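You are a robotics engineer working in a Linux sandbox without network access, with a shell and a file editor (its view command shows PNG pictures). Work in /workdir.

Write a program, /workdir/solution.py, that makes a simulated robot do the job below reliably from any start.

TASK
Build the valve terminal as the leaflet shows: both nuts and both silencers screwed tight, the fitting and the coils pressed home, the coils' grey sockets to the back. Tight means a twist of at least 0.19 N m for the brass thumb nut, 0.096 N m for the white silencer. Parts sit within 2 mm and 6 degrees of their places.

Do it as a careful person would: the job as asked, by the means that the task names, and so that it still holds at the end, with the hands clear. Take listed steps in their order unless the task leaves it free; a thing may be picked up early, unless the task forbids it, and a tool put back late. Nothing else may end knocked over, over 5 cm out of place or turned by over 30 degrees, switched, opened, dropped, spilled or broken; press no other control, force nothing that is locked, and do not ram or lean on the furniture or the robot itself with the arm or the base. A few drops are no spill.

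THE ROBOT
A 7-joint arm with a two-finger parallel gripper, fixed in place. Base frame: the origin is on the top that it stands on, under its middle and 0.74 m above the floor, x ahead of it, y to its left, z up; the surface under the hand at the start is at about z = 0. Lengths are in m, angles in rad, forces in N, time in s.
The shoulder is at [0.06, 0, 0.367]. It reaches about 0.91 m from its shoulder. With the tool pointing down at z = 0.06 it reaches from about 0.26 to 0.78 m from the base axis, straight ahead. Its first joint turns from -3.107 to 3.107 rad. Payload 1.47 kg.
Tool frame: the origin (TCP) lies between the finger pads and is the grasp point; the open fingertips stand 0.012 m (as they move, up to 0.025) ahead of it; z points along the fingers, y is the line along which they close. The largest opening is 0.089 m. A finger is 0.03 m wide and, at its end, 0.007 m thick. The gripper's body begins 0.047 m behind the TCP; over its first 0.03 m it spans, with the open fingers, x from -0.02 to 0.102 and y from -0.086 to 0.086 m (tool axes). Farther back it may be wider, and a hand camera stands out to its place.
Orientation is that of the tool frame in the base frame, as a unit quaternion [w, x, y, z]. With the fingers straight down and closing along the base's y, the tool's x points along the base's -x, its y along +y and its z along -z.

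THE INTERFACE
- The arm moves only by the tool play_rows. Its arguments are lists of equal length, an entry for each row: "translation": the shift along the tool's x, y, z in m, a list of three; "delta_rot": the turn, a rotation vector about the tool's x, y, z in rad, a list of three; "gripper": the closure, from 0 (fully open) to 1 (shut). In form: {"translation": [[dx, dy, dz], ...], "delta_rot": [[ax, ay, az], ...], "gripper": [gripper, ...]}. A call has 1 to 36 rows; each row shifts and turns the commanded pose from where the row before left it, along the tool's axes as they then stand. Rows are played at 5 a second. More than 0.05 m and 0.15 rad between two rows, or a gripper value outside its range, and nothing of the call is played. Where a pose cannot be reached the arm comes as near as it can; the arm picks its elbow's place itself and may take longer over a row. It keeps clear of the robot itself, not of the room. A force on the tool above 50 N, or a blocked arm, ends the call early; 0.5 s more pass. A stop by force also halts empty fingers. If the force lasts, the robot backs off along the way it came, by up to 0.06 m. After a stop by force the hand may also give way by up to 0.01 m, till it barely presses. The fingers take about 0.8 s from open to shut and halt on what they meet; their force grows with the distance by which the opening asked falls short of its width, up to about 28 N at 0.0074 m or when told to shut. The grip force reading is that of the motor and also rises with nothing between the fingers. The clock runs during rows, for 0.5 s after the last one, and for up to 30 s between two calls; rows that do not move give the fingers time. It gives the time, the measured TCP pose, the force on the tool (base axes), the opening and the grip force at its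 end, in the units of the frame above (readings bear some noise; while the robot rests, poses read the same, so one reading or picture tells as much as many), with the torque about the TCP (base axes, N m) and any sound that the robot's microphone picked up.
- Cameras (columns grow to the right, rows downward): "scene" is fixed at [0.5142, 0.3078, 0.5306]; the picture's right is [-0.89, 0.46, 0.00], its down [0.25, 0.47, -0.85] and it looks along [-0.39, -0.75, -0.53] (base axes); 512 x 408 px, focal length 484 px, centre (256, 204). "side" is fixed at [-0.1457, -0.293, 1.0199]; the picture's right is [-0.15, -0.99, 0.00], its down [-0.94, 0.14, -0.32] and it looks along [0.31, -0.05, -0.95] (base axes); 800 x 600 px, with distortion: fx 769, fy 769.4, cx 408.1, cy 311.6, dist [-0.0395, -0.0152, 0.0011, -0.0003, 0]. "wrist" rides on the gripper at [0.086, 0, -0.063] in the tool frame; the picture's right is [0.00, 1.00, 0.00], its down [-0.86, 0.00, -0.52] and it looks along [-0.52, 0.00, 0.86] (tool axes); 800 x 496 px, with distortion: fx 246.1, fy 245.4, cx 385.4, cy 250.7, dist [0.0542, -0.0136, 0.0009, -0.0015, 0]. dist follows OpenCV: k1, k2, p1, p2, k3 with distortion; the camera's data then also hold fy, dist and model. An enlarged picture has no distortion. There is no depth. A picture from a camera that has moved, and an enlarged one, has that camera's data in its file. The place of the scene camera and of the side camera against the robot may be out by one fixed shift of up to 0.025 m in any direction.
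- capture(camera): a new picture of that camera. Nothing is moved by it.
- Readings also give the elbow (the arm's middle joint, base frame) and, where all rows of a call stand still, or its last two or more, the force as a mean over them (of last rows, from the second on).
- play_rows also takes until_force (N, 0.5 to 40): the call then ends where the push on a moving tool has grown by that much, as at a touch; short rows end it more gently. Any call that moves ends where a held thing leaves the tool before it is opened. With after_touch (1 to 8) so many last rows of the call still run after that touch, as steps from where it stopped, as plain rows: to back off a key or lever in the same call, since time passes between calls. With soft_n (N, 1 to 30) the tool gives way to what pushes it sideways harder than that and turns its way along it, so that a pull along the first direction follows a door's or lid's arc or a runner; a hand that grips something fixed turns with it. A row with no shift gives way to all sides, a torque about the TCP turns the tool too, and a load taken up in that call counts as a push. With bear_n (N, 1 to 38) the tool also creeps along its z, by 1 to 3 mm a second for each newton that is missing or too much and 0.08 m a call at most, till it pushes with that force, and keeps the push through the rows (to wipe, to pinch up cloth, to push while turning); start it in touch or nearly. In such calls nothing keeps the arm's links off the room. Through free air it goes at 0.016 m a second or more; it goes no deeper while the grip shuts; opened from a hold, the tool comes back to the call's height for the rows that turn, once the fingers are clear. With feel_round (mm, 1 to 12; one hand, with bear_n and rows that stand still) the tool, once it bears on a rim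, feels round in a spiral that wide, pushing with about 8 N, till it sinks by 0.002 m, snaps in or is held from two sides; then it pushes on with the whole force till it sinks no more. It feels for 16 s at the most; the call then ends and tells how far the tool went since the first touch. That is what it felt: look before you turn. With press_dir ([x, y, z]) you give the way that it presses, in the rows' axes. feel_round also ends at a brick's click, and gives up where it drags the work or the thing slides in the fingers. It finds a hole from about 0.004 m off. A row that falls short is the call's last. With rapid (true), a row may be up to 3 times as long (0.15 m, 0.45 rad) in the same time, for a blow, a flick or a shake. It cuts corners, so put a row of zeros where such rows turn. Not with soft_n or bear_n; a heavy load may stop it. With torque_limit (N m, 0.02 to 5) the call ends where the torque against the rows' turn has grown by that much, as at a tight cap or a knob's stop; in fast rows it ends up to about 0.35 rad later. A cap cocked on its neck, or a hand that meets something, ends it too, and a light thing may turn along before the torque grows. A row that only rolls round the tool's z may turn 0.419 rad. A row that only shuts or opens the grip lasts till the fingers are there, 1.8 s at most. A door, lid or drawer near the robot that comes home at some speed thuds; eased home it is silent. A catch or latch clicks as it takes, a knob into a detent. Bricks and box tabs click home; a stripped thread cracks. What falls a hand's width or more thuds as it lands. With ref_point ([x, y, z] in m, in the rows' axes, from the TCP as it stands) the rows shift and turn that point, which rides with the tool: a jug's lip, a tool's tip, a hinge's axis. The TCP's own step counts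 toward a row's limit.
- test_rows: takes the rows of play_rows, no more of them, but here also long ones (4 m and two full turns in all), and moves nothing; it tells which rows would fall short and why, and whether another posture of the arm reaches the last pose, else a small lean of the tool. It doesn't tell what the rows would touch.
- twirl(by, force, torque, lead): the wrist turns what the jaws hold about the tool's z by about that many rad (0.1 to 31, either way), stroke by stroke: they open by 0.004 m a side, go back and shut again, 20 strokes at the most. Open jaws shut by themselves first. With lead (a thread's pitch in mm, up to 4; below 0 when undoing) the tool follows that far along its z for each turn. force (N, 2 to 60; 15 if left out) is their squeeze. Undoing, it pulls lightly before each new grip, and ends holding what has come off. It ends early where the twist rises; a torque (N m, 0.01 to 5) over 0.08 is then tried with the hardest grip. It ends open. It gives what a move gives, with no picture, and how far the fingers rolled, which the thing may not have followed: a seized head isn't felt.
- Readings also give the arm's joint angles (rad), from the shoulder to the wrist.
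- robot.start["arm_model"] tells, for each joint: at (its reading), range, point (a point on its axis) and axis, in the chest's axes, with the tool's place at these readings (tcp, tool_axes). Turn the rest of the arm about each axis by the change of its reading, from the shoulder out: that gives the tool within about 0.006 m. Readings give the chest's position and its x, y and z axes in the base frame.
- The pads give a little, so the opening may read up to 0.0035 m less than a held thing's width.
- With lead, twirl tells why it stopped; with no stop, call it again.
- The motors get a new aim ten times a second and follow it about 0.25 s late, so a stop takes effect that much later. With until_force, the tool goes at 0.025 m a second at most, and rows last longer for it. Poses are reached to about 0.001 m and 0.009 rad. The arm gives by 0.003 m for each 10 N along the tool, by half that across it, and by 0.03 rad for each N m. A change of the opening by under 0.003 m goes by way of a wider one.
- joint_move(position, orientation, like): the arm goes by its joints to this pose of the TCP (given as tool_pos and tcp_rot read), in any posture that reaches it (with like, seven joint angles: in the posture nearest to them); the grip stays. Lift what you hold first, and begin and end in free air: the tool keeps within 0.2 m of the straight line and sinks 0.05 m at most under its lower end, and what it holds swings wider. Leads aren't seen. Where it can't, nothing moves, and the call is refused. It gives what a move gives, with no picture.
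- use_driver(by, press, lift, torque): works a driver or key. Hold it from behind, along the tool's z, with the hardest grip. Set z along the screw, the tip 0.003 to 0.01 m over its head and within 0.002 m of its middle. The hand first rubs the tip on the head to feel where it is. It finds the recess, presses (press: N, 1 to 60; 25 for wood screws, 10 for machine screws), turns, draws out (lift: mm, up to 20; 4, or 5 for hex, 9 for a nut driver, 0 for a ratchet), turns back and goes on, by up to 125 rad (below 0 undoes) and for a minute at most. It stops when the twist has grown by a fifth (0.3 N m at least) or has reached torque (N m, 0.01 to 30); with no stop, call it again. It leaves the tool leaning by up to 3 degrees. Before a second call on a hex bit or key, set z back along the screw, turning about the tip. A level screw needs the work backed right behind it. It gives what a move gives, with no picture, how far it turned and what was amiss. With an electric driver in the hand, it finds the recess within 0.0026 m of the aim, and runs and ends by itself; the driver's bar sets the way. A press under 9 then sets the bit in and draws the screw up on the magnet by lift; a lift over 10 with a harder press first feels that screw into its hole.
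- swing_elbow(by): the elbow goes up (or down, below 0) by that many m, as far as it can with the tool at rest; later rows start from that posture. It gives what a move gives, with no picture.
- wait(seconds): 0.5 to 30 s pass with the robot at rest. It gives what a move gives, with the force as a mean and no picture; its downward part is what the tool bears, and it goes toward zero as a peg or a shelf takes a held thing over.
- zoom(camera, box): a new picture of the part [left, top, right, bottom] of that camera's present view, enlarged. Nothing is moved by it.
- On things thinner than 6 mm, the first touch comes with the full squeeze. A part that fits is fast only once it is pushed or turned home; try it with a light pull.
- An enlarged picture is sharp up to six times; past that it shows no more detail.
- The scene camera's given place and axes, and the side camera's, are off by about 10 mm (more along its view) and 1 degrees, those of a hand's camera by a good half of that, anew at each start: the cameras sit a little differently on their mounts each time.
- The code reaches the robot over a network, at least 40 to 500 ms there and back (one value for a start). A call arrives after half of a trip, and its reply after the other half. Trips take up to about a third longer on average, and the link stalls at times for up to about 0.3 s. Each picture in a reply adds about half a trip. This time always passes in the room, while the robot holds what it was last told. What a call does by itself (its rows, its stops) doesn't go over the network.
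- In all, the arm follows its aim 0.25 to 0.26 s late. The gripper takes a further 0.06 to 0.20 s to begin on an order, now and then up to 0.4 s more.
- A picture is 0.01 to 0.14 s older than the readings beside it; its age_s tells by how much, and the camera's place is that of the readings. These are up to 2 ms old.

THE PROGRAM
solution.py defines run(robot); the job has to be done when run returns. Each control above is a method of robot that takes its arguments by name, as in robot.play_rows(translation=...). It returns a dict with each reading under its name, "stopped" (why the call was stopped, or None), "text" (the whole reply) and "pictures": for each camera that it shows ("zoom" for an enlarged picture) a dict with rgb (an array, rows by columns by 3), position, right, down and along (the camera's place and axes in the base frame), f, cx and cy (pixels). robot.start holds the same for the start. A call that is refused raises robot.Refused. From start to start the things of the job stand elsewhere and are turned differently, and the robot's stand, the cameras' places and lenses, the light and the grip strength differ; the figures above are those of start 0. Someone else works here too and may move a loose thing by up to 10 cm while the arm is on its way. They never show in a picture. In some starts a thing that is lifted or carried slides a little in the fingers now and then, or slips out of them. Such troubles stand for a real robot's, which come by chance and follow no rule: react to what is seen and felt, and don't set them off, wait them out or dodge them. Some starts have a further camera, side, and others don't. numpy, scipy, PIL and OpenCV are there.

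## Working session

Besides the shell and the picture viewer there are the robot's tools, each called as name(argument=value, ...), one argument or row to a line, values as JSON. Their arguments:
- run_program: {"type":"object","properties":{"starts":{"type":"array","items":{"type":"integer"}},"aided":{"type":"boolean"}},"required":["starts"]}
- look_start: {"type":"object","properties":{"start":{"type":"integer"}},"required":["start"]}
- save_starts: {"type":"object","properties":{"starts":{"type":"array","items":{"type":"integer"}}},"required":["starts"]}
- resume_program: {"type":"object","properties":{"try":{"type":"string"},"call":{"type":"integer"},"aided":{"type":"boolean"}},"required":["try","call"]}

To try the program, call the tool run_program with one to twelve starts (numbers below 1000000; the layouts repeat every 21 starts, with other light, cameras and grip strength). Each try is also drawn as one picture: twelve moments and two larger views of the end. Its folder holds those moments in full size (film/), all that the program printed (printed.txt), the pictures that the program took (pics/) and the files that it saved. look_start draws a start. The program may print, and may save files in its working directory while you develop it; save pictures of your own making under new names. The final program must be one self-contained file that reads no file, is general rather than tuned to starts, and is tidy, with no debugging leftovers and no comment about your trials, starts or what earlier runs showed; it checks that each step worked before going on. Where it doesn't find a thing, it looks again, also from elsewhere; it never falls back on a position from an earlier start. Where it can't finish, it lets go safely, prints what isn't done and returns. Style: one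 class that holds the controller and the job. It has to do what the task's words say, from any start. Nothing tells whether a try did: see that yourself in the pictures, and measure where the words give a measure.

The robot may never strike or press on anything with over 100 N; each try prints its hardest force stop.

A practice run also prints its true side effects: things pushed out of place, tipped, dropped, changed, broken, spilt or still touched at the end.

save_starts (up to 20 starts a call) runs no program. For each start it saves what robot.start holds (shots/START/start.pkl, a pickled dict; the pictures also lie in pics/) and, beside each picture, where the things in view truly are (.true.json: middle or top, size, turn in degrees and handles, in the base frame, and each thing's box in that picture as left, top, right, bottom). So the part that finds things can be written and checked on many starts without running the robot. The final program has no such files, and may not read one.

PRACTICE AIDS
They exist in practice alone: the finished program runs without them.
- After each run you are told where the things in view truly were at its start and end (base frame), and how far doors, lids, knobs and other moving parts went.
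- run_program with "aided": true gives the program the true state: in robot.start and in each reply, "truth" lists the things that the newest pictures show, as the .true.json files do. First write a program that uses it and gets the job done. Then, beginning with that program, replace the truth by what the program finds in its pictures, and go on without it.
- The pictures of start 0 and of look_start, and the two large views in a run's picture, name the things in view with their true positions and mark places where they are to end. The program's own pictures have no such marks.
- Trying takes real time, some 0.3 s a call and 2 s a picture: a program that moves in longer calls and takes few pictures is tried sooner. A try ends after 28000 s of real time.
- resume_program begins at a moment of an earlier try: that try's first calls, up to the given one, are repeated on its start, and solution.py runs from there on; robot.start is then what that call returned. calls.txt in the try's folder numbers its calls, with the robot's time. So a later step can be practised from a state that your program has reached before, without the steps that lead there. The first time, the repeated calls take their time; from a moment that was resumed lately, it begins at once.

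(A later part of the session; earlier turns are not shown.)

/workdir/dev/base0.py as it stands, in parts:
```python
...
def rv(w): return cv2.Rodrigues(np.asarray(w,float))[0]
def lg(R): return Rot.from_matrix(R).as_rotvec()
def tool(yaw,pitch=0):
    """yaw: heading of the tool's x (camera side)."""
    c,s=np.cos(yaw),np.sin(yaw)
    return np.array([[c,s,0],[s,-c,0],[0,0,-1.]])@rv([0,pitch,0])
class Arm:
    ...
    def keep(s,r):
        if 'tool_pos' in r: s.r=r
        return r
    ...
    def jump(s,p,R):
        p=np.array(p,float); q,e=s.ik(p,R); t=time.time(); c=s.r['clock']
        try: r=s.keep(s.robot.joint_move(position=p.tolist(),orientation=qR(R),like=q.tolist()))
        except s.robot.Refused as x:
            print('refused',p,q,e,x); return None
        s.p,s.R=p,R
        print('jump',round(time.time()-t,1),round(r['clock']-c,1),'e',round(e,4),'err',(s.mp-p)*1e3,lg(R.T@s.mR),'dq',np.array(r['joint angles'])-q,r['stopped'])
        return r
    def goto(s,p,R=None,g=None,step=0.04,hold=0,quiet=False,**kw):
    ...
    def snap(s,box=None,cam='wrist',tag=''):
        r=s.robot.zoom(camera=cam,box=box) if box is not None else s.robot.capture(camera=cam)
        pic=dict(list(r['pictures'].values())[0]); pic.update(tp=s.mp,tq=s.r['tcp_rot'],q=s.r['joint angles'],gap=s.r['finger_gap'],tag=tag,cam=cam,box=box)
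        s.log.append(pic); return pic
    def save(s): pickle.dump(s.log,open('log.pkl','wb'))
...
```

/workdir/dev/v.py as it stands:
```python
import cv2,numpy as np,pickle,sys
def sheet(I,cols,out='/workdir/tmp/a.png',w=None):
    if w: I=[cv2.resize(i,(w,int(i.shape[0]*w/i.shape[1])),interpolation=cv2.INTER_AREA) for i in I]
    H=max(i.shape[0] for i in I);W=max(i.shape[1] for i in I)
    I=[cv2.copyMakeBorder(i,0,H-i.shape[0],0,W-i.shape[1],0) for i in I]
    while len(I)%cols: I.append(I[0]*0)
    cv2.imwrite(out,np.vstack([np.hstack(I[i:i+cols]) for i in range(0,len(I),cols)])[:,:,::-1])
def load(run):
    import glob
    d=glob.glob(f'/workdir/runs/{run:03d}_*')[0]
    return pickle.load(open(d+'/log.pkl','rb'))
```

View /workdir/tmp/a.png

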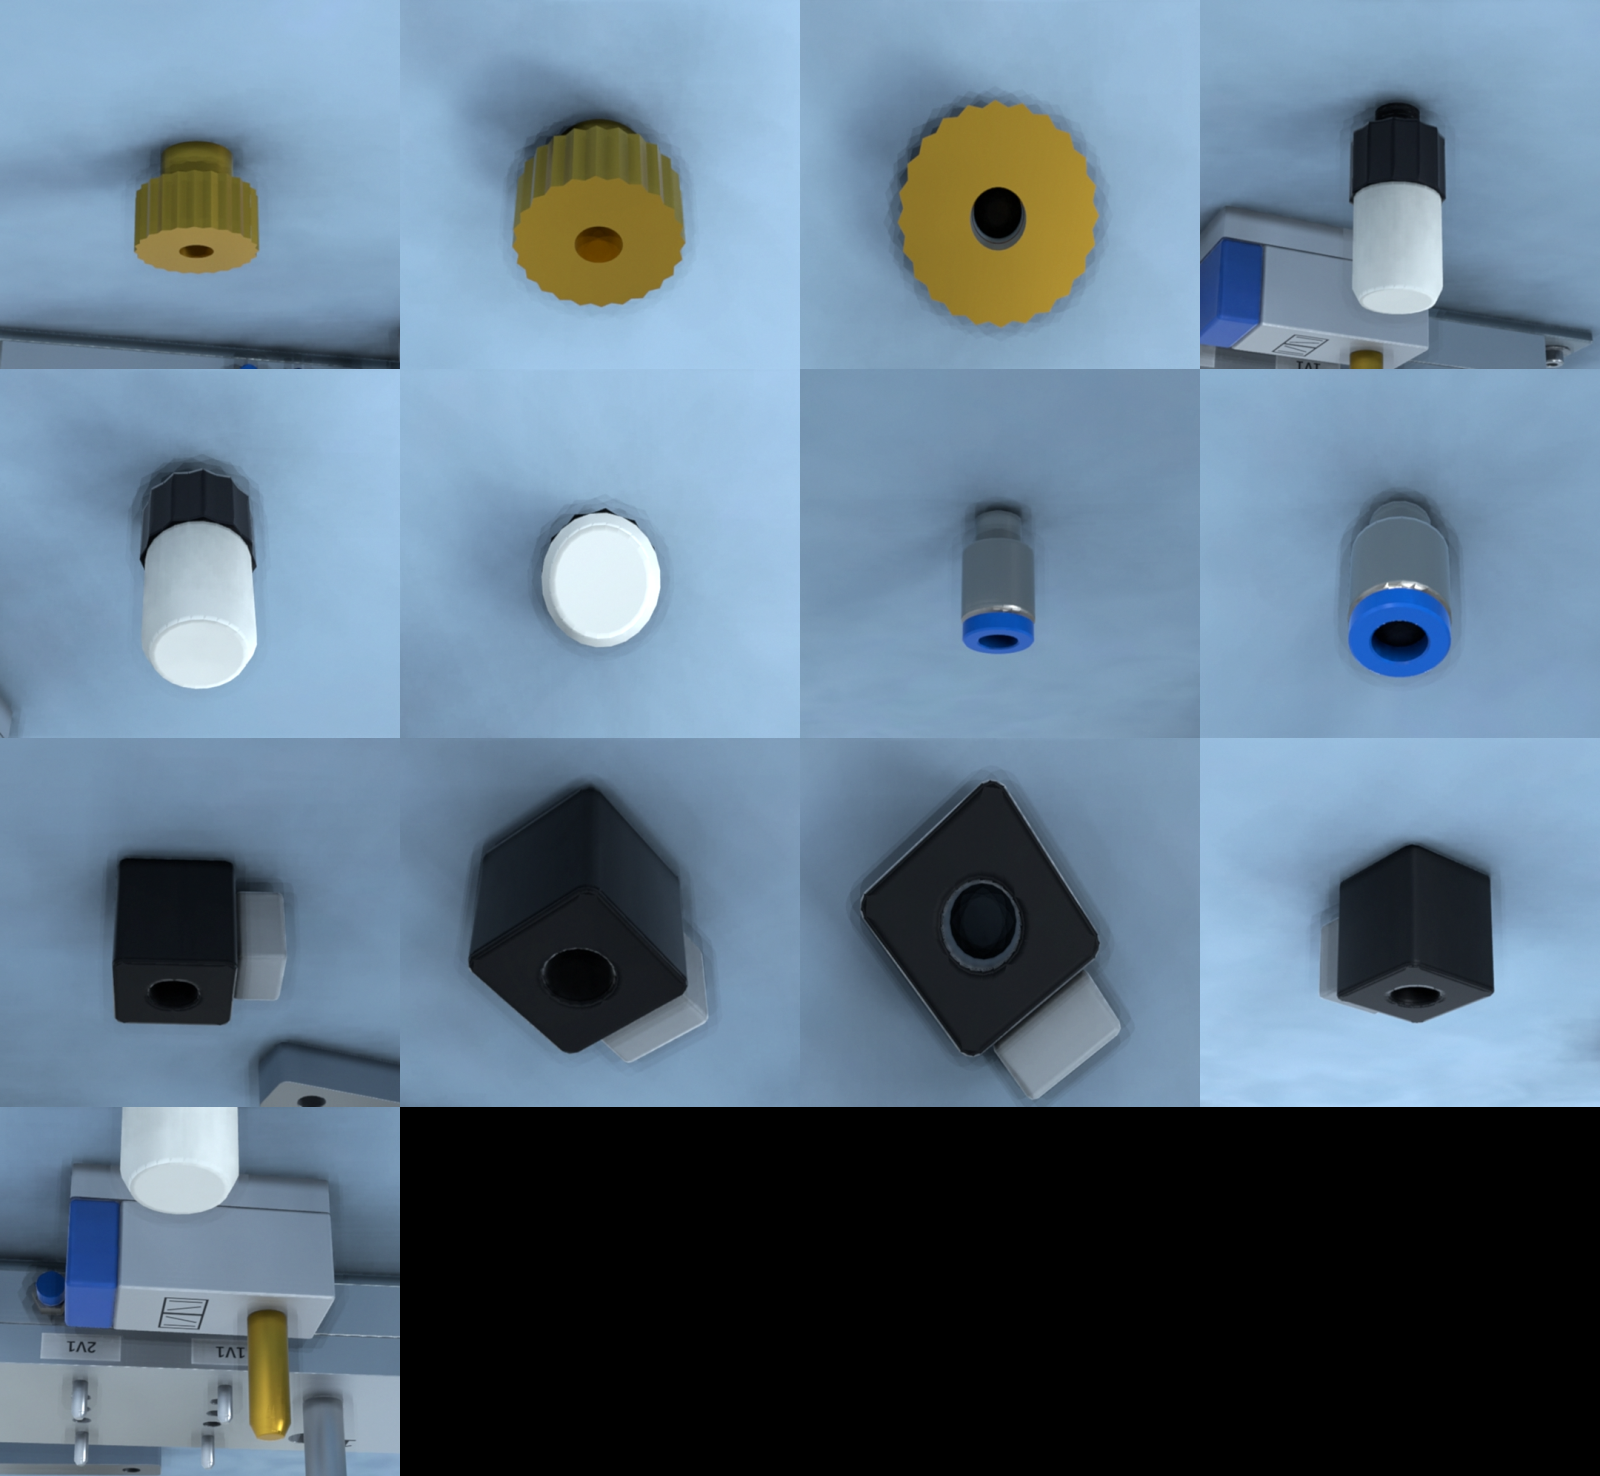

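View /workdir/tmp/b.png

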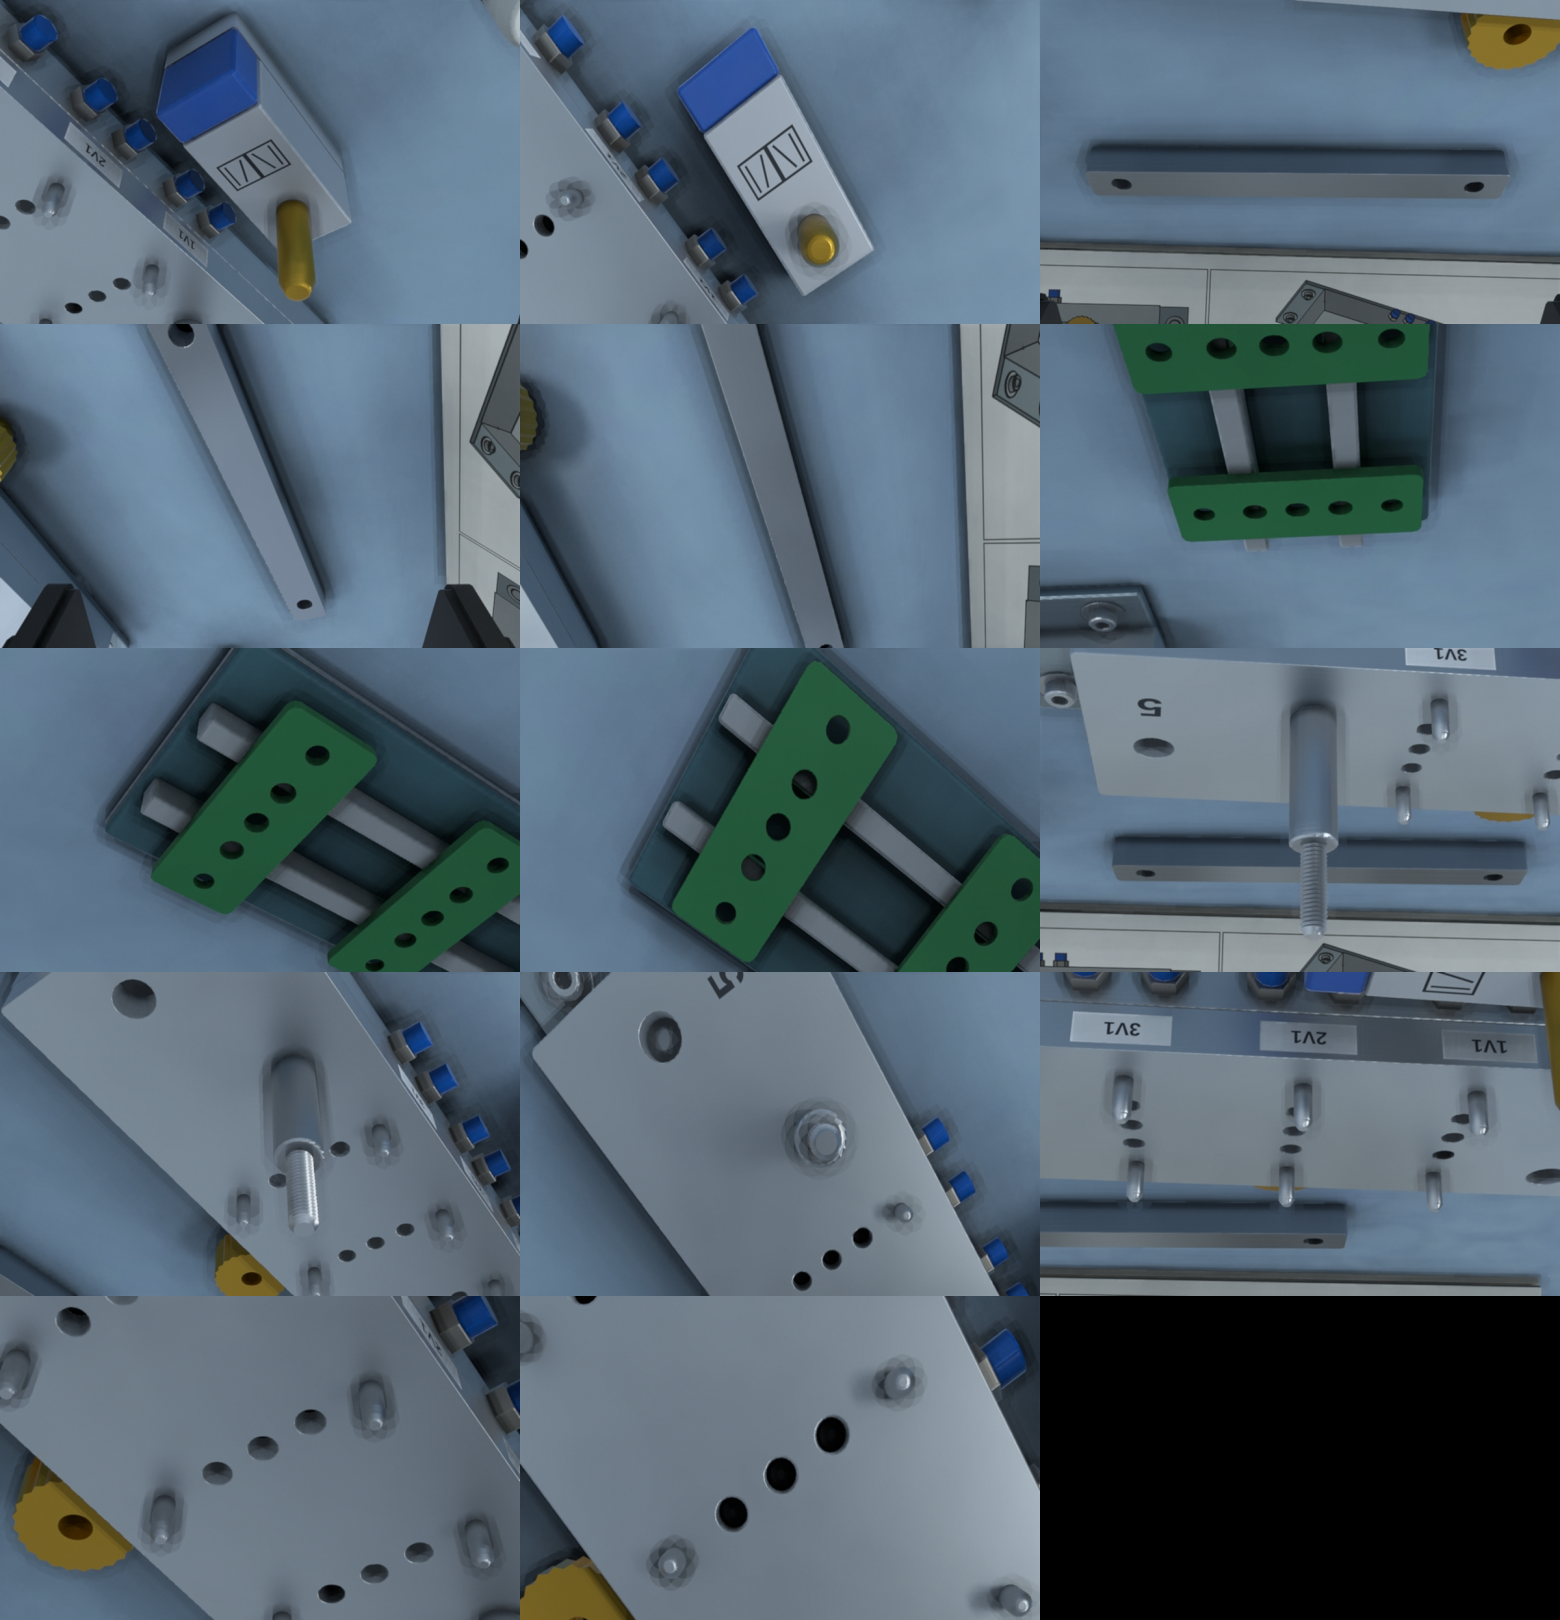

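```bash
cd /workdir
cd dev; cat > fit0.py <<'E'
from v import *
exec(open('base0.py').read())
from scipy.optimize import least_squares
from scipy.ndimage import map_coordinates
def prism(outline,z0,z1,colour,at=(0,0),taper=1.):
    o=np.asarray(outline,float); n=len(o); i=np.arange(n); j=(i+1)%n
    V=np.r_[np.c_[o+at,np.full(n,z0)],np.c_[o*taper+at,np.full(n,z1)]]
    N=np.cross(V[j]-V[i],V[i+n]-V[i]); N=np.r_[N/np.linalg.norm(N,axis=1)[:,None],[[0,0,-1],[0,0,1]]]
    D=np.r_[(N[:n]*V[:n]).sum(1),-z0,z1]
    E=np.r_[np.c_[i,j,i,i*0+n],np.c_[i+n,j+n,i,i*0+n+1],np.c_[j,j+n,i,j]]
    return dict(V=V,N=N,D=D,E=E,colour=colour)
def rod(r,z0,z1,colour,at=(0,0),top=None):
    a=np.linspace(0,2*np.pi,32,endpoint=False)
    return prism(r*np.c_[np.cos(a),np.sin(a)],z0,z1,colour,at,1 if top is None else top/r)
def block(hx,y0,y1,z0,z1,colour,c=0.4):
    return prism([(hx,y0+c),(hx,y1-c),(hx-c,y1),(c-hx,y1),(-hx,y1-c),(-hx,y0+c),(c-hx,y0),(hx-c,y0)],z0,z1,colour)
def hole(r,z,at=(0,0)): return rod(r,z-.02,z+.02,'dark',at)
def hidden(P,eye,solids):
    h=np.zeros(len(P),bool)
    for s in solids:
        a=P@s['N'].T-s['D']+0.15; b=(eye-P)@s['N'].T
        with np.errstate(divide='ignore',invalid='ignore'): t=-a/b
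        h|=np.maximum(np.where(b<0,t,0).max(1),0)<np.where(b>0,t,1).min(1)
    return h
def contour(solids,eye,step):
    out=[]
    for k,s in enumerate(solids):
        front=s['N']@eye>s['D']; E=s['E']; E=E[front[E[:,2]]!=front[E[:,3]]]
        if s.get('crease'): E=s['E'][(s['E'][:,3]==len(s['D'])-1)&front[-1]|(front[s['E'][:,2]]!=front[s['E'][:,3]])]
        for e in E:
            a,b=s['V'][e[0]],s['V'][e[1]]; l=np.linalg.norm(b-a)
            if l<0.1: continue
            n=max(1,int(l/step))
            out+=[(k,*e[:2],(i+.5)/n) for i in range(n)]
    return np.array(out)
def pts(solids,C):
    A=np.array([solids[int(k)]['V'][int(i)] for k,i,j,t in C]);B=np.array([solids[int(k)]['V'][int(j)] for k,i,j,t in C])
    return A+(B-A)*C[:,3:4],(B-A)/np.linalg.norm(B-A,axis=1)[:,None]
def cam(p,c):
    Rc=np.array([p['right'],p['down'],p['along']]).T
    u,_,vt=np.linalg.svd(Rc);Rc=u@vt
    return (p['position']+Rc@c[:3])*1e3,Rc@rv(c[3:6])
def proj(p,X):
    x=(X-p['t'])@p['Rc']
    return np.stack([p['f']*x[...,0]/x[...,2]+p['cx'],p['f']*x[...,1]/x[...,2]+p['cy']],-1)
def fit(views,model,pose,d0,tag,ranges=(2.5,1.5,1.,.7,.5,.5)):
    x=np.r_[pose,np.zeros(2*len(views)),d0].astype(float); x0=x.copy(); nv=len(views)
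    W=lambda x,P,i: P@rv([0,0,x[2]]).T+[x[0],x[1],0]+views[i]['Rc'][:,:2]@x[3+2*i:5+2*i]
    for it,rg in enumerate(ranges):
        S=model(*x[3+2*nv:]); obs=[]
        for i,p in enumerate(views):
            eye=rv([0,0,-x[2]])@(p['t']-[x[0],x[1],0]); C=contour(S,eye,1.0); P,T=pts(S,C); k=~hidden(P,eye,S); C,P,T=C[k],P[k],T[k]
            uv=proj(p,W(x,P,i)); t=proj(p,W(x,P+T*.1,i))-uv; t/=np.linalg.norm(t,axis=1)[:,None]; n=t[:,::-1]*[1,-1]
            sc=p['f']/((W(x,P,i)-p['t'])@p['Rc'][:,2]).mean(); s=np.arange(-int(rg*sc*2)-2,int(rg*sc*2)+3)*.5
            q=uv[:,None]+n[:,None]*s[None,:,None]; im=cv2.GaussianBlur(p['rgb'].astype(np.float32),(0,0),0.9)
            v=np.stack([map_coordinates(im[...,c],[q[...,1],q[...,0]],order=1,mode='nearest') for c in range(3)],-1)
            g=np.linalg.norm(np.gradient(v,axis=1),axis=2); j=g.argmax(1); ok=(j>0)&(j<len(s)-1)&(g.max(1)>1.5)
            obs.append((C[ok],(uv+n*s[j][:,None])[ok],n[ok],sc))
        def res(x):
            S=model(*x[3+2*nv:])
            return np.concatenate([((proj(p,W(x,pts(S,C)[0],i))-u)*n).sum(1)/sc for i,(p,(C,u,n,sc)) in enumerate(zip(views,obs))]+[(x-x0)[3:3+2*nv]*.5,(x-x0)[3+2*nv:]*(.05 if it>1 else 3),(x-x0)[2:3]])
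        x=least_squares(res,x,loss='cauchy',f_scale=rg/5,max_nfev=8,diff_step=None,x_scale='jac').x
    S=model(*x[3+2*nv:]); ims=[]
    for i,p in enumerate(views):
        im=np.clip(p['rgb']*1.2,0,255).astype(np.uint8); eye=rv([0,0,-x[2]])@(p['t']-[x[0],x[1],0]); P,_=pts(S,contour(S,eye,.7)); P=P[~hidden(P,eye,S)]
        for u in proj(p,W(x,P,i)): cv2.circle(im,tuple(np.round(u*4).astype(int)),5,(255,0,0),-1,shift=2)
        ims.append(im)
    print(tag,'pose',x[:2].round(1),np.degrees(x[2]).round(1),'shift',x[3:3+2*nv].round(2),'\n   ',dict(zip(model.__code__.co_varnames,x[3+2*nv:].round(2).tolist())),'med',np.median(np.abs(res(x))).round(3))
    return ims
if __name__=='__main__':
    L=load(6); c=np.load('cal7.npy')
    for p in L: p['t'],p['Rc']=cam(p,c)
    V=lambda t:[p for p in L if p['tag']==t]; r=np.radians; I=[]
    I+=fit(V('nut'),lambda rb,z1,rh,z2,h:[rod(rb,0,z1,0),rod(rh,z1,z2,0),hole(h,z2)],[409,-277,0],[7,9,12.2,21,3.3],'nut')[:1]
    I+=fit(V('sil'),lambda rs,z1,rb,z2,rw,z3,rt,z4:[rod(rs,0,z1,0),rod(rb,z1,z2,0),rod(rw,z2,z3,0),rod(rw,z3,z4,0,top=rt)],[342,-189,0],[4.7,7,9.7,21,9,41,7.5,43],'sil')[:1]
    I+=fit(V('fit'),lambda rs,z1,rb,z2,rr,z3,h:[rod(rs,0,z1,0),rod(rb,z1,z2,0),rod(rr,z2+1,z3,0),hole(h,z3)],[769,-266,0],[5,8,7.5,24,7.2,28.5,4],'fit')[:1]
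    I+=fit(V('coil'),lambda hx,y0,y1,z,sx,sy,s0,s1,h:[block(hx,y0,y1,0,z,0,.9),block(sx,y1,sy,s0,s1,0),hole(h,z)],[635+4.5*.927,-162-4.5*.375,r(68)],[11.5,-12.5,12.5,26,8,21.5,4,22,4.5],'coil')[:3]
    I+=fit(V('valve'),lambda hx,y1,z,cx,c0,c1,cz0,cz1,sy,sr,sz:[block(hx,-29,y1,0,7,0),block(hx,c1,y1,7,z,0),block(cx,c0,c1,cz0,cz1,0),rod(sr,z,sz-2,0,(0,sy)),rod(sr,sz-2,sz,0,(0,sy),sr-1.2)],[388,-130,r(43)],[11.5,29,30,11.3,-29,-18,8,30,17,4,58],'valve')
    cr=lambda s:dict(s,crease=1)
    I+=fit(V('bar'),lambda hx,hy,z,d,h:[cr(block(hx,-hy,hy,0,z,0)),hole(h,z,(d,0)),hole(h,z,(-d,0))],[582,-41,r(-41)],[78,8,12,68,3.3],'bar')[:1]
    I+=fit(V('plate'),lambda hx,hy,z0,z1,d,h,h2:[block(hx,-hy,hy,z0,z1,0,1.2),hole(h,z1,(0,d)),hole(h,z1,(0,-d))]+[hole(h2,z1,(0,y)) for y in (-10,0,10)],[372,102,r(-45)],[11.5,29,16,19,22,2.6,2.8],'plate')[:1]
    I+=fit(V('stud'),lambda x,y,r1,z1,r2,z2:[rod(r1,30,z1,0,(x,y)),rod(r2,z1,z2,0,(x,y)),hole(5,30,(104,6))]+[hole(2.4,30,(38,y)) for y in (-10,0,10)],[454.5,-99.25,-.7847],[68,-12,5,62,2.9,84],'stud',(3,2,2,2,1,.7,.5))[:2]
    I+=fit(V('pin'),lambda y,r1,z1:[s for x in (-38,0,38) for s in [rod(r1,30,z1,0,(x,y)),rod(r1,30,z1,0,(x,-y))]+[hole(2.4,30,(x,v)) for v in (-10,0,10)]],[454.5,-99.25,-.7847],[22,2,39],'pin')[:1]
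    sheet(I,3,w=530)
E
python3 fit0.py
```

```text
nut pose [ 409.2 -275.6] 3.3 shift [-0.42 -0.05  0.04  0.02 -0.04  0.07] 
    {'rb': 7.41, 'z1': 9.25, 'rh': 12.37, 'z2': 21.06, 'h': 3.48} med 0.071
sil pose [ 342.  -187.5] -2.7 shift [-0.17  0.67  0.    0.14 -0.05 -0.05] 
    {'rs': 4.72, 'z1': 6.94, 'rb': 9.86, 'z2': 20.5, 'rw': 9.04, 'z3': 39.56, 'rt': 7.53, 'z4': 42.59} med 0.017
fit pose [ 771.1 -263.8] 4.1 shift [ 0.04  0.73 -0.36 -0.02] 
    {'rs': 4.85, 'z1': 7.62, 'rb': 7.52, 'z2': 22.76, 'rr': 7.19, 'z3': 27.16, 'h': 3.99} med 0.052
coil pose [ 639.  -162.1] 67.7 shift [-0.48  0.27  0.05  0.11  0.23 -0.07] 
    {'hx': 11.24, 'y0': -11.84, 'y1': 11.53, 'z': 25.43, 'sx': 7.86, 'sy': 21.89, 's0': 5.13, 's1': 21.01, 'h': 5.07} med 0.065
valve pose [ 390.4 -116.2] 43.3 shift [ -7.76  -4.08   4.17  -9.77   3.94 -14.92] 
    {'hx': 12.1, 'y1': 31.77, 'z': 29.1, 'cx': 12.09, 'c0': -28.97, 'c1': -16.88, 'cz0': 6.95, 'cz1': 28.88, 'sy': 18.22, 'sr': 4.64, 'sz': 58.39} med 0.089
bar pose [583.2 -41.1] -40.9 shift [ 1.9  -0.54 -0.96 -1.75 -0.03  0.12] 
    {'hx': 77.41, 'hy': 7.94, 'z': 12.66, 'd': 65.77, 'h': 3.6} med 0.111
plate pose [372.7 103. ] -45.0 shift [-0.21 -0.31  0.15 -0.01 -0.03  0.23] 
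    {'hx': 11.42, 'hy': 28.82, 'z0': 19.49, 'z1': 19.41, 'd': 21.91, 'h': 2.49, 'h2': 2.77} med 0.036
stud pose [455.2 -98.7] -45.0 shift [ 0.04 -0.44  0.54 -0.21  0.6   0.04] 
    {'x': 65.96, 'y': -12.97, 'r1': 5.45, 'z1': 63.1, 'r2': 2.95, 'z2': 83.18} med 0.077
pin pose [454.5 -98.7] -44.9 shift [-0.62 -0.07  0.06 -0.2  -0.07 -0.17] 
    {'y': 22.02, 'r1': 1.98, 'z1': 38.73} med 0.146
```

View /workdir/tmp/a.png

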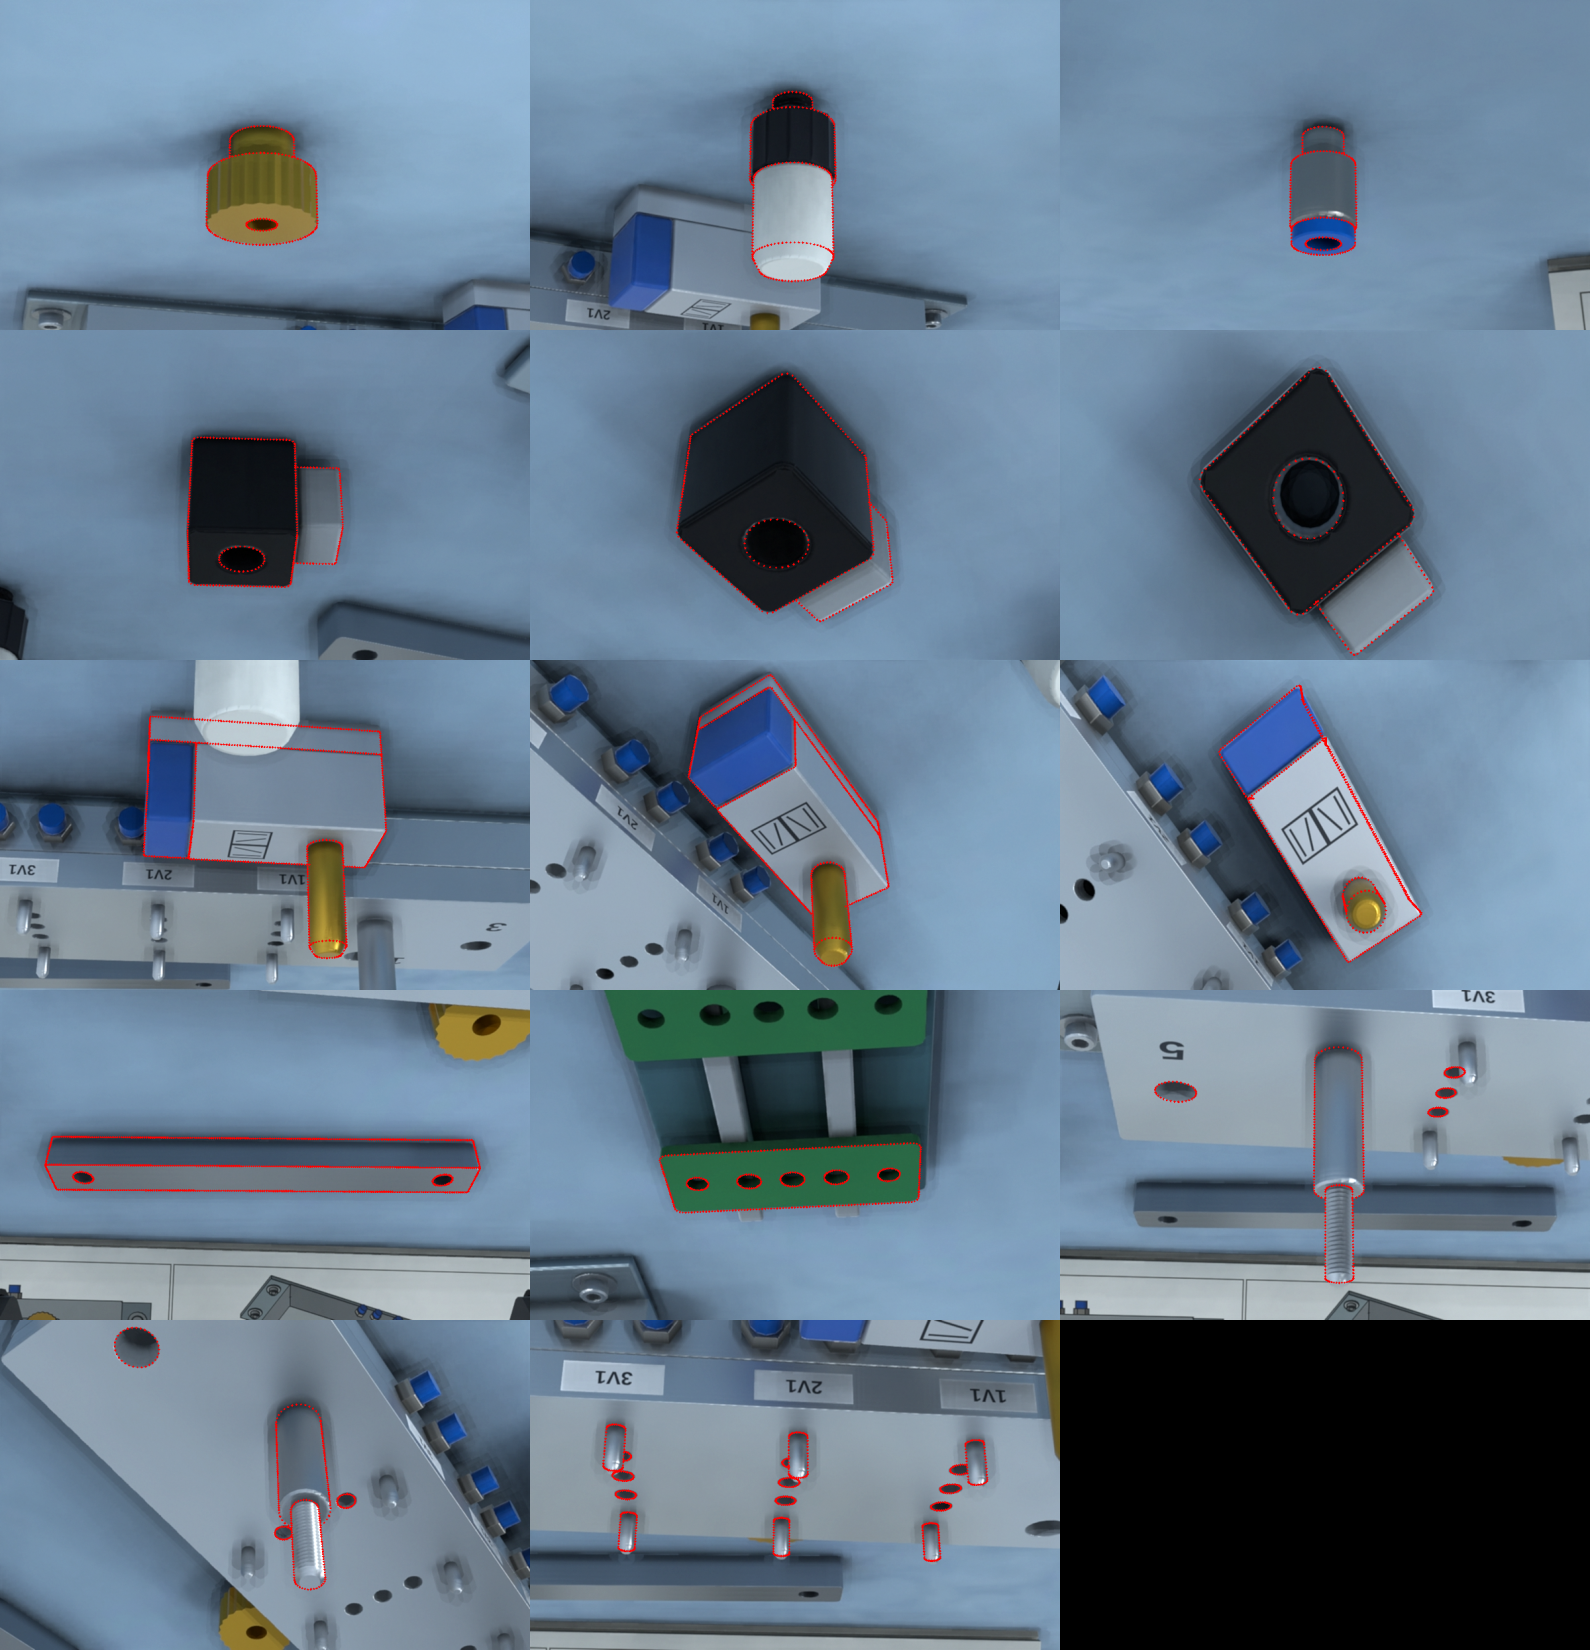

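```bash
cd /workdir/dev; cat > fit1.py <<'E'
import re
src=open('fit0.py').read().split("if __name__")[0].replace("2*nv]*.5,","2*nv]*3,")
exec(src)
L=load(6); c=np.load('cal7.npy')
for p in L: p['t'],p['Rc']=cam(p,c)
V=lambda t:[p for p in L if p['tag']==t]; r=np.radians; I=[]
I+=fit(V('valve'),lambda hx,y1,z,cx,c0,c1,cz0,cz1,sy,sr,sz:[block(hx,-29,y1,0,7,0),block(hx,c1,y1,7,z,0),block(cx,c0,c1,cz0,cz1,0),rod(sr,z,sz-2,0,(0,sy)),rod(sr,sz-2,sz,0,(0,sy),sr-1.2)],[388.3,-129,r(43)],[11.5,29,29,11.3,-29,-18,7,29,16,4.4,57],'valve',(2,1.5,1,.7,.5,.5))
L=[p for p in load(5) if p['tag']=='fing']
for p in L: print(p['gap'],p['f'],p['cx'],p['cy'])
sheet([np.clip((p['rgb']/255.)**.55*255,0,255).astype(np.uint8) for p in L[:3]],3,w=530)
E
python3 fit1.py
cat > e3.py <<'E'
def run(robot):
    a=Arm(robot); a.goto(a.p+[0,0,0.05]); 
    p0=np.array([0.40,-0.22,0.15]); R=tool(-np.pi*0.75)
    a.jump(p0,R); a.keep(robot.wait(seconds=.5))
    def step(d,n=1,hold=1,**kw):
        m=a.mp; a.goto(a.p+np.array(d)/1e3,step=np.linalg.norm(d)/1e3/n+1e-9,hold=hold,quiet=True,**kw); print(d,n,kw,'moved',((a.mp-m)*1e3).round(1),'tot',((a.mp-a.p)*1e3).round(1),lg(R.T@a.mR).round(3))
    for d in [(0,0,0)]*2+[(.3,0,0)]*5+[(-.3,0,0)]*5+[(0,.3,0)]*5+[(0,-.3,0)]*5+[(0,0,-.3)]*3+[(0,0,-3)]*3+[(0,0,-10)]*2+[(0,0,-30),(0,0,30),(0,0,30)]: step(d)
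    for i in range(2):
        a.jump(p0,R); step((0,0,-40),8); step((0,0,-10),8); step((0,0,-20),1,until_force=5)
    for d in [(0,0,0),(.5,0,0),(1,0,0),(1,.5,0),(1,.5,-5),(1,.5,-10),(0,0,-10),(0,0,-20)]: a.jump(p0+np.array(d)/1e3,R)
    a.jump([0.33,-0.28,0.10],R)
    for g in (0,0.3,0.55,0.75,0.85,1.0):
        a.goto(a.p,g=g,hold=4,quiet=True); p=a.p.copy(); a.snap([235,270,545,462],tag='fing')
        a.goto(p-[0,0,0.06],quiet=True); r=a.goto(p-[0,0,0.1],until_force=3,quiet=True); a.keep(robot.wait(seconds=.5)); print(g,r['finger_gap'],r['tool_pos'],a.r['tool_pos'],a.r['mean force'],r['stopped'])
        a.p=a.mp; a.goto(p,quiet=True); print(a.mp-p)
    print(r['text'])
    a.save()
E
cat base0.py e3.py > ../solution.py
```

```text
valve pose [ 388.4 -128.7] 43.3 shift [ 0.02  1.52  0.66  1.01  0.44 -0.01] 
    {'hx': 11.56, 'y1': 29.23, 'z': 27.99, 'cx': 11.53, 'c0': -29.1, 'c1': -17.48, 'cz0': 6.69, 'cz1': 27.84, 'sy': 16.22, 'sr': 4.46, 'sz': 56.07} med 0.082
0.0886 506.2 370.6 25.0
0.045 506.2 370.6 25.0
0.0 506.2 370.6 25.0
0.0887 506.2 370.6 25.0
0.0448 506.2 370.6 25.0
0.0001 506.2 370.6 25.0
```

run_program(
  starts=[7],
)

```text
start 7: the program ran to its end; ended at 130 s after 89 calls; force stops 0; side effects: none; picture: runs/007_start7/film.png
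truly, at the start (base frame, m): green seal plate middle [0.296, 0.178, 0.018], turned -45.0 degrees; blue valve middle [0.388, -0.13, 0.029], turned 43.0 degrees; green seal plate middle [0.334, 0.14, 0.018], turned -45.0 degrees; red valve middle [0.34, 0.282, 0.029], turned 149.0 degrees; green seal plate middle [0.372, 0.102, 0.018], turned -45.0 degrees; yellow valve middle [0.249, 0.016, 0.029], turned -134.0 degrees; clamp bar middle [0.582, -0.041, 0.006], turned -41.0 degrees; black solenoid coil middle [0.698, -0.456, 0.013], turned -121.0 degrees; black solenoid coil middle [0.635, -0.162, 0.013], turned 68.0 degrees; black solenoid coil middle [0.776, -0.366, 0.013], turned -83.0 degrees; brass thumb nut middle [0.487, -0.067, 0.011], turned -124.0 degrees; brass thumb nut middle [0.409, -0.277, 0.011], turned 62.0 degrees; white silencer middle [0.725, -0.134, 0.022], turned -155.0 degrees; white silencer middle [0.342, -0.189, 0.022], turned -105.0 degrees; blue supply fitting middle [0.769, -0.266, 0.014], turned -67.0 degrees; seal rest middle [0.334, 0.14, 0.008], turned -45.0 degrees
truly, at the end (base frame, m): green seal plate middle [0.296, 0.178, 0.018], turned -45.0 degrees; blue valve middle [0.388, -0.13, 0.029], turned 43.0 degrees; green seal plate middle [0.334, 0.14, 0.018], turned -45.0 degrees; red valve middle [0.34, 0.282, 0.029], turned 149.0 degrees; green seal plate middle [0.372, 0.102, 0.018], turned -45.0 degrees; yellow valve middle [0.249, 0.016, 0.029], turned -134.0 degrees; clamp bar middle [0.582, -0.041, 0.006], turned -41.0 degrees; black solenoid coil middle [0.698, -0.456, 0.013], turned -121.0 degrees; black solenoid coil middle [0.635, -0.162, 0.013], turned 68.0 degrees; black solenoid coil middle [0.776, -0.366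, 0.013], turned -83.0 degrees; brass thumb nut middle [0.487, -0.067, 0.011], turned -124.0 degrees; brass thumb nut middle [0.409, -0.277, 0.011], turned 62.0 degrees; white silencer middle [0.725, -0.134, 0.022], turned -155.0 degrees; white silencer middle [0.342, -0.189, 0.022], turned -105.0 degrees; blue supply fitting middle [0.769, -0.266, 0.014], turned -67.0 degrees; fitting holder middle [0.614, -0.302, 0.007], turned -45.0 degrees
 -0.3 -0.3] [-0.0008  0.0018 -0.0005] dq [ 0.0401  0.0012 -0.038  -0.0023  0.0089  0.0005 -0.0071] None
jump 0.4 1.1 e 0.0 err [ 0.   0.  -0.6] [-0.0008  0.0018 -0.0005] dq [ 0.0421  0.002  -0.038  -0.002   0.0099  0.0004 -0.0091] None
jump 0.4 1.5 e 0.0 err [-0.5  0.3 -0.1] [-0.0008  0.0018 -0.0005] dq [ 0.0233 -0.001  -0.021   0.0012  0.0099 -0.0009 -0.0098] None
0 0.0886 [0.3298, -0.28, 0.0123] [0.3296, -0.2801, 0.0123] [0.1, 0.1, 0.48] stopped in row 2: the force on the tool changed by as much as was asked; the commanded pose now lies on the row's line, as far along as the tool got
[-0.0008  0.0018 -0.0001]
0.3 0.0619 [0.3309, -0.2795, 0.0207] [0.3309, -0.2794, 0.0207] [0.13, -0.51, 0.6] stopped in row 2: the force on the tool changed by as much as was asked; the commanded pose now lies on the row's line, as far along as the tool got
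[-0.0022 -0.0005  0.0007]
0.55 0.0401 [0.3288, -0.2801, 0.0241] [0.3286, -0.2802, 0.0241] [0.4, 0.33, 0.66] stopped in row 2: the force on the tool changed by as much as was asked; the commanded pose now lies on the row's line, as far along as the tool got
[0.0003 0.0014 0.0001]
0.75 0.022 [0.3305, -0.2804, 0.0253] [0.3305, -0.2804, 0.0253] [-0.1, -0.26, 0.28] stopped in row 2: the force on the tool changed by as much as was asked; the commanded pose now lies on the row's line, as far along as the tool got
[ 0.0005  0.0003 -0.0007]
0.85 0.0126 [0.3317, -0.2793, 0.0252] [0.331, -0.2798, 0.0253] [0.01, -0.12, 0.68] stopped in row 2: the force on the tool changed by as much as was asked; the commanded pose now lies on the row's line, as far along as the tool got
[-0.0006 -0.0002  0.0014]
1.0 0.0001 [0.3296, -0.2811, 0.0244] [0.3295, -0.2808, 0.0244] [0.17, -0.3, 0.51] stopped in row 2: the force on the tool changed by as much as was asked; the commanded pose now lies on the row's line, as far along as the tool got
[-0.0013  0.0017 -0.0001]
clock: 126.8
tool_pos: [0.3296, -0.2811, 0.0244]
tcp_rot: [-0.001, -0.383, 0.924, -0.001]
ft_force: [0.5, -0.6, 0.0]
wrist_torque: [0.0, -0.03, 0.0]
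finger_gap: 0.0001
finger_force: 22.8
joint angles: [-0.675, 0.504, -0.082, 2.489, 0.253, 0.152, 1.356]
elbow: [0.2041, -0.1207, 0.599]
joints allow a turn about the tool's z of: [2.443, -5.411]
chest position: [-0.0001, -0.0, 0.3669]
chest axes: [[1.0, 0.0, 0.0], [0.0, 1.0, 0.0], [0.0, 0.0, 1.0]]
stopped in row 2: the force on the tool changed by as much as was asked; the commanded pose now lies on the row's line, as far along as the tool got
```

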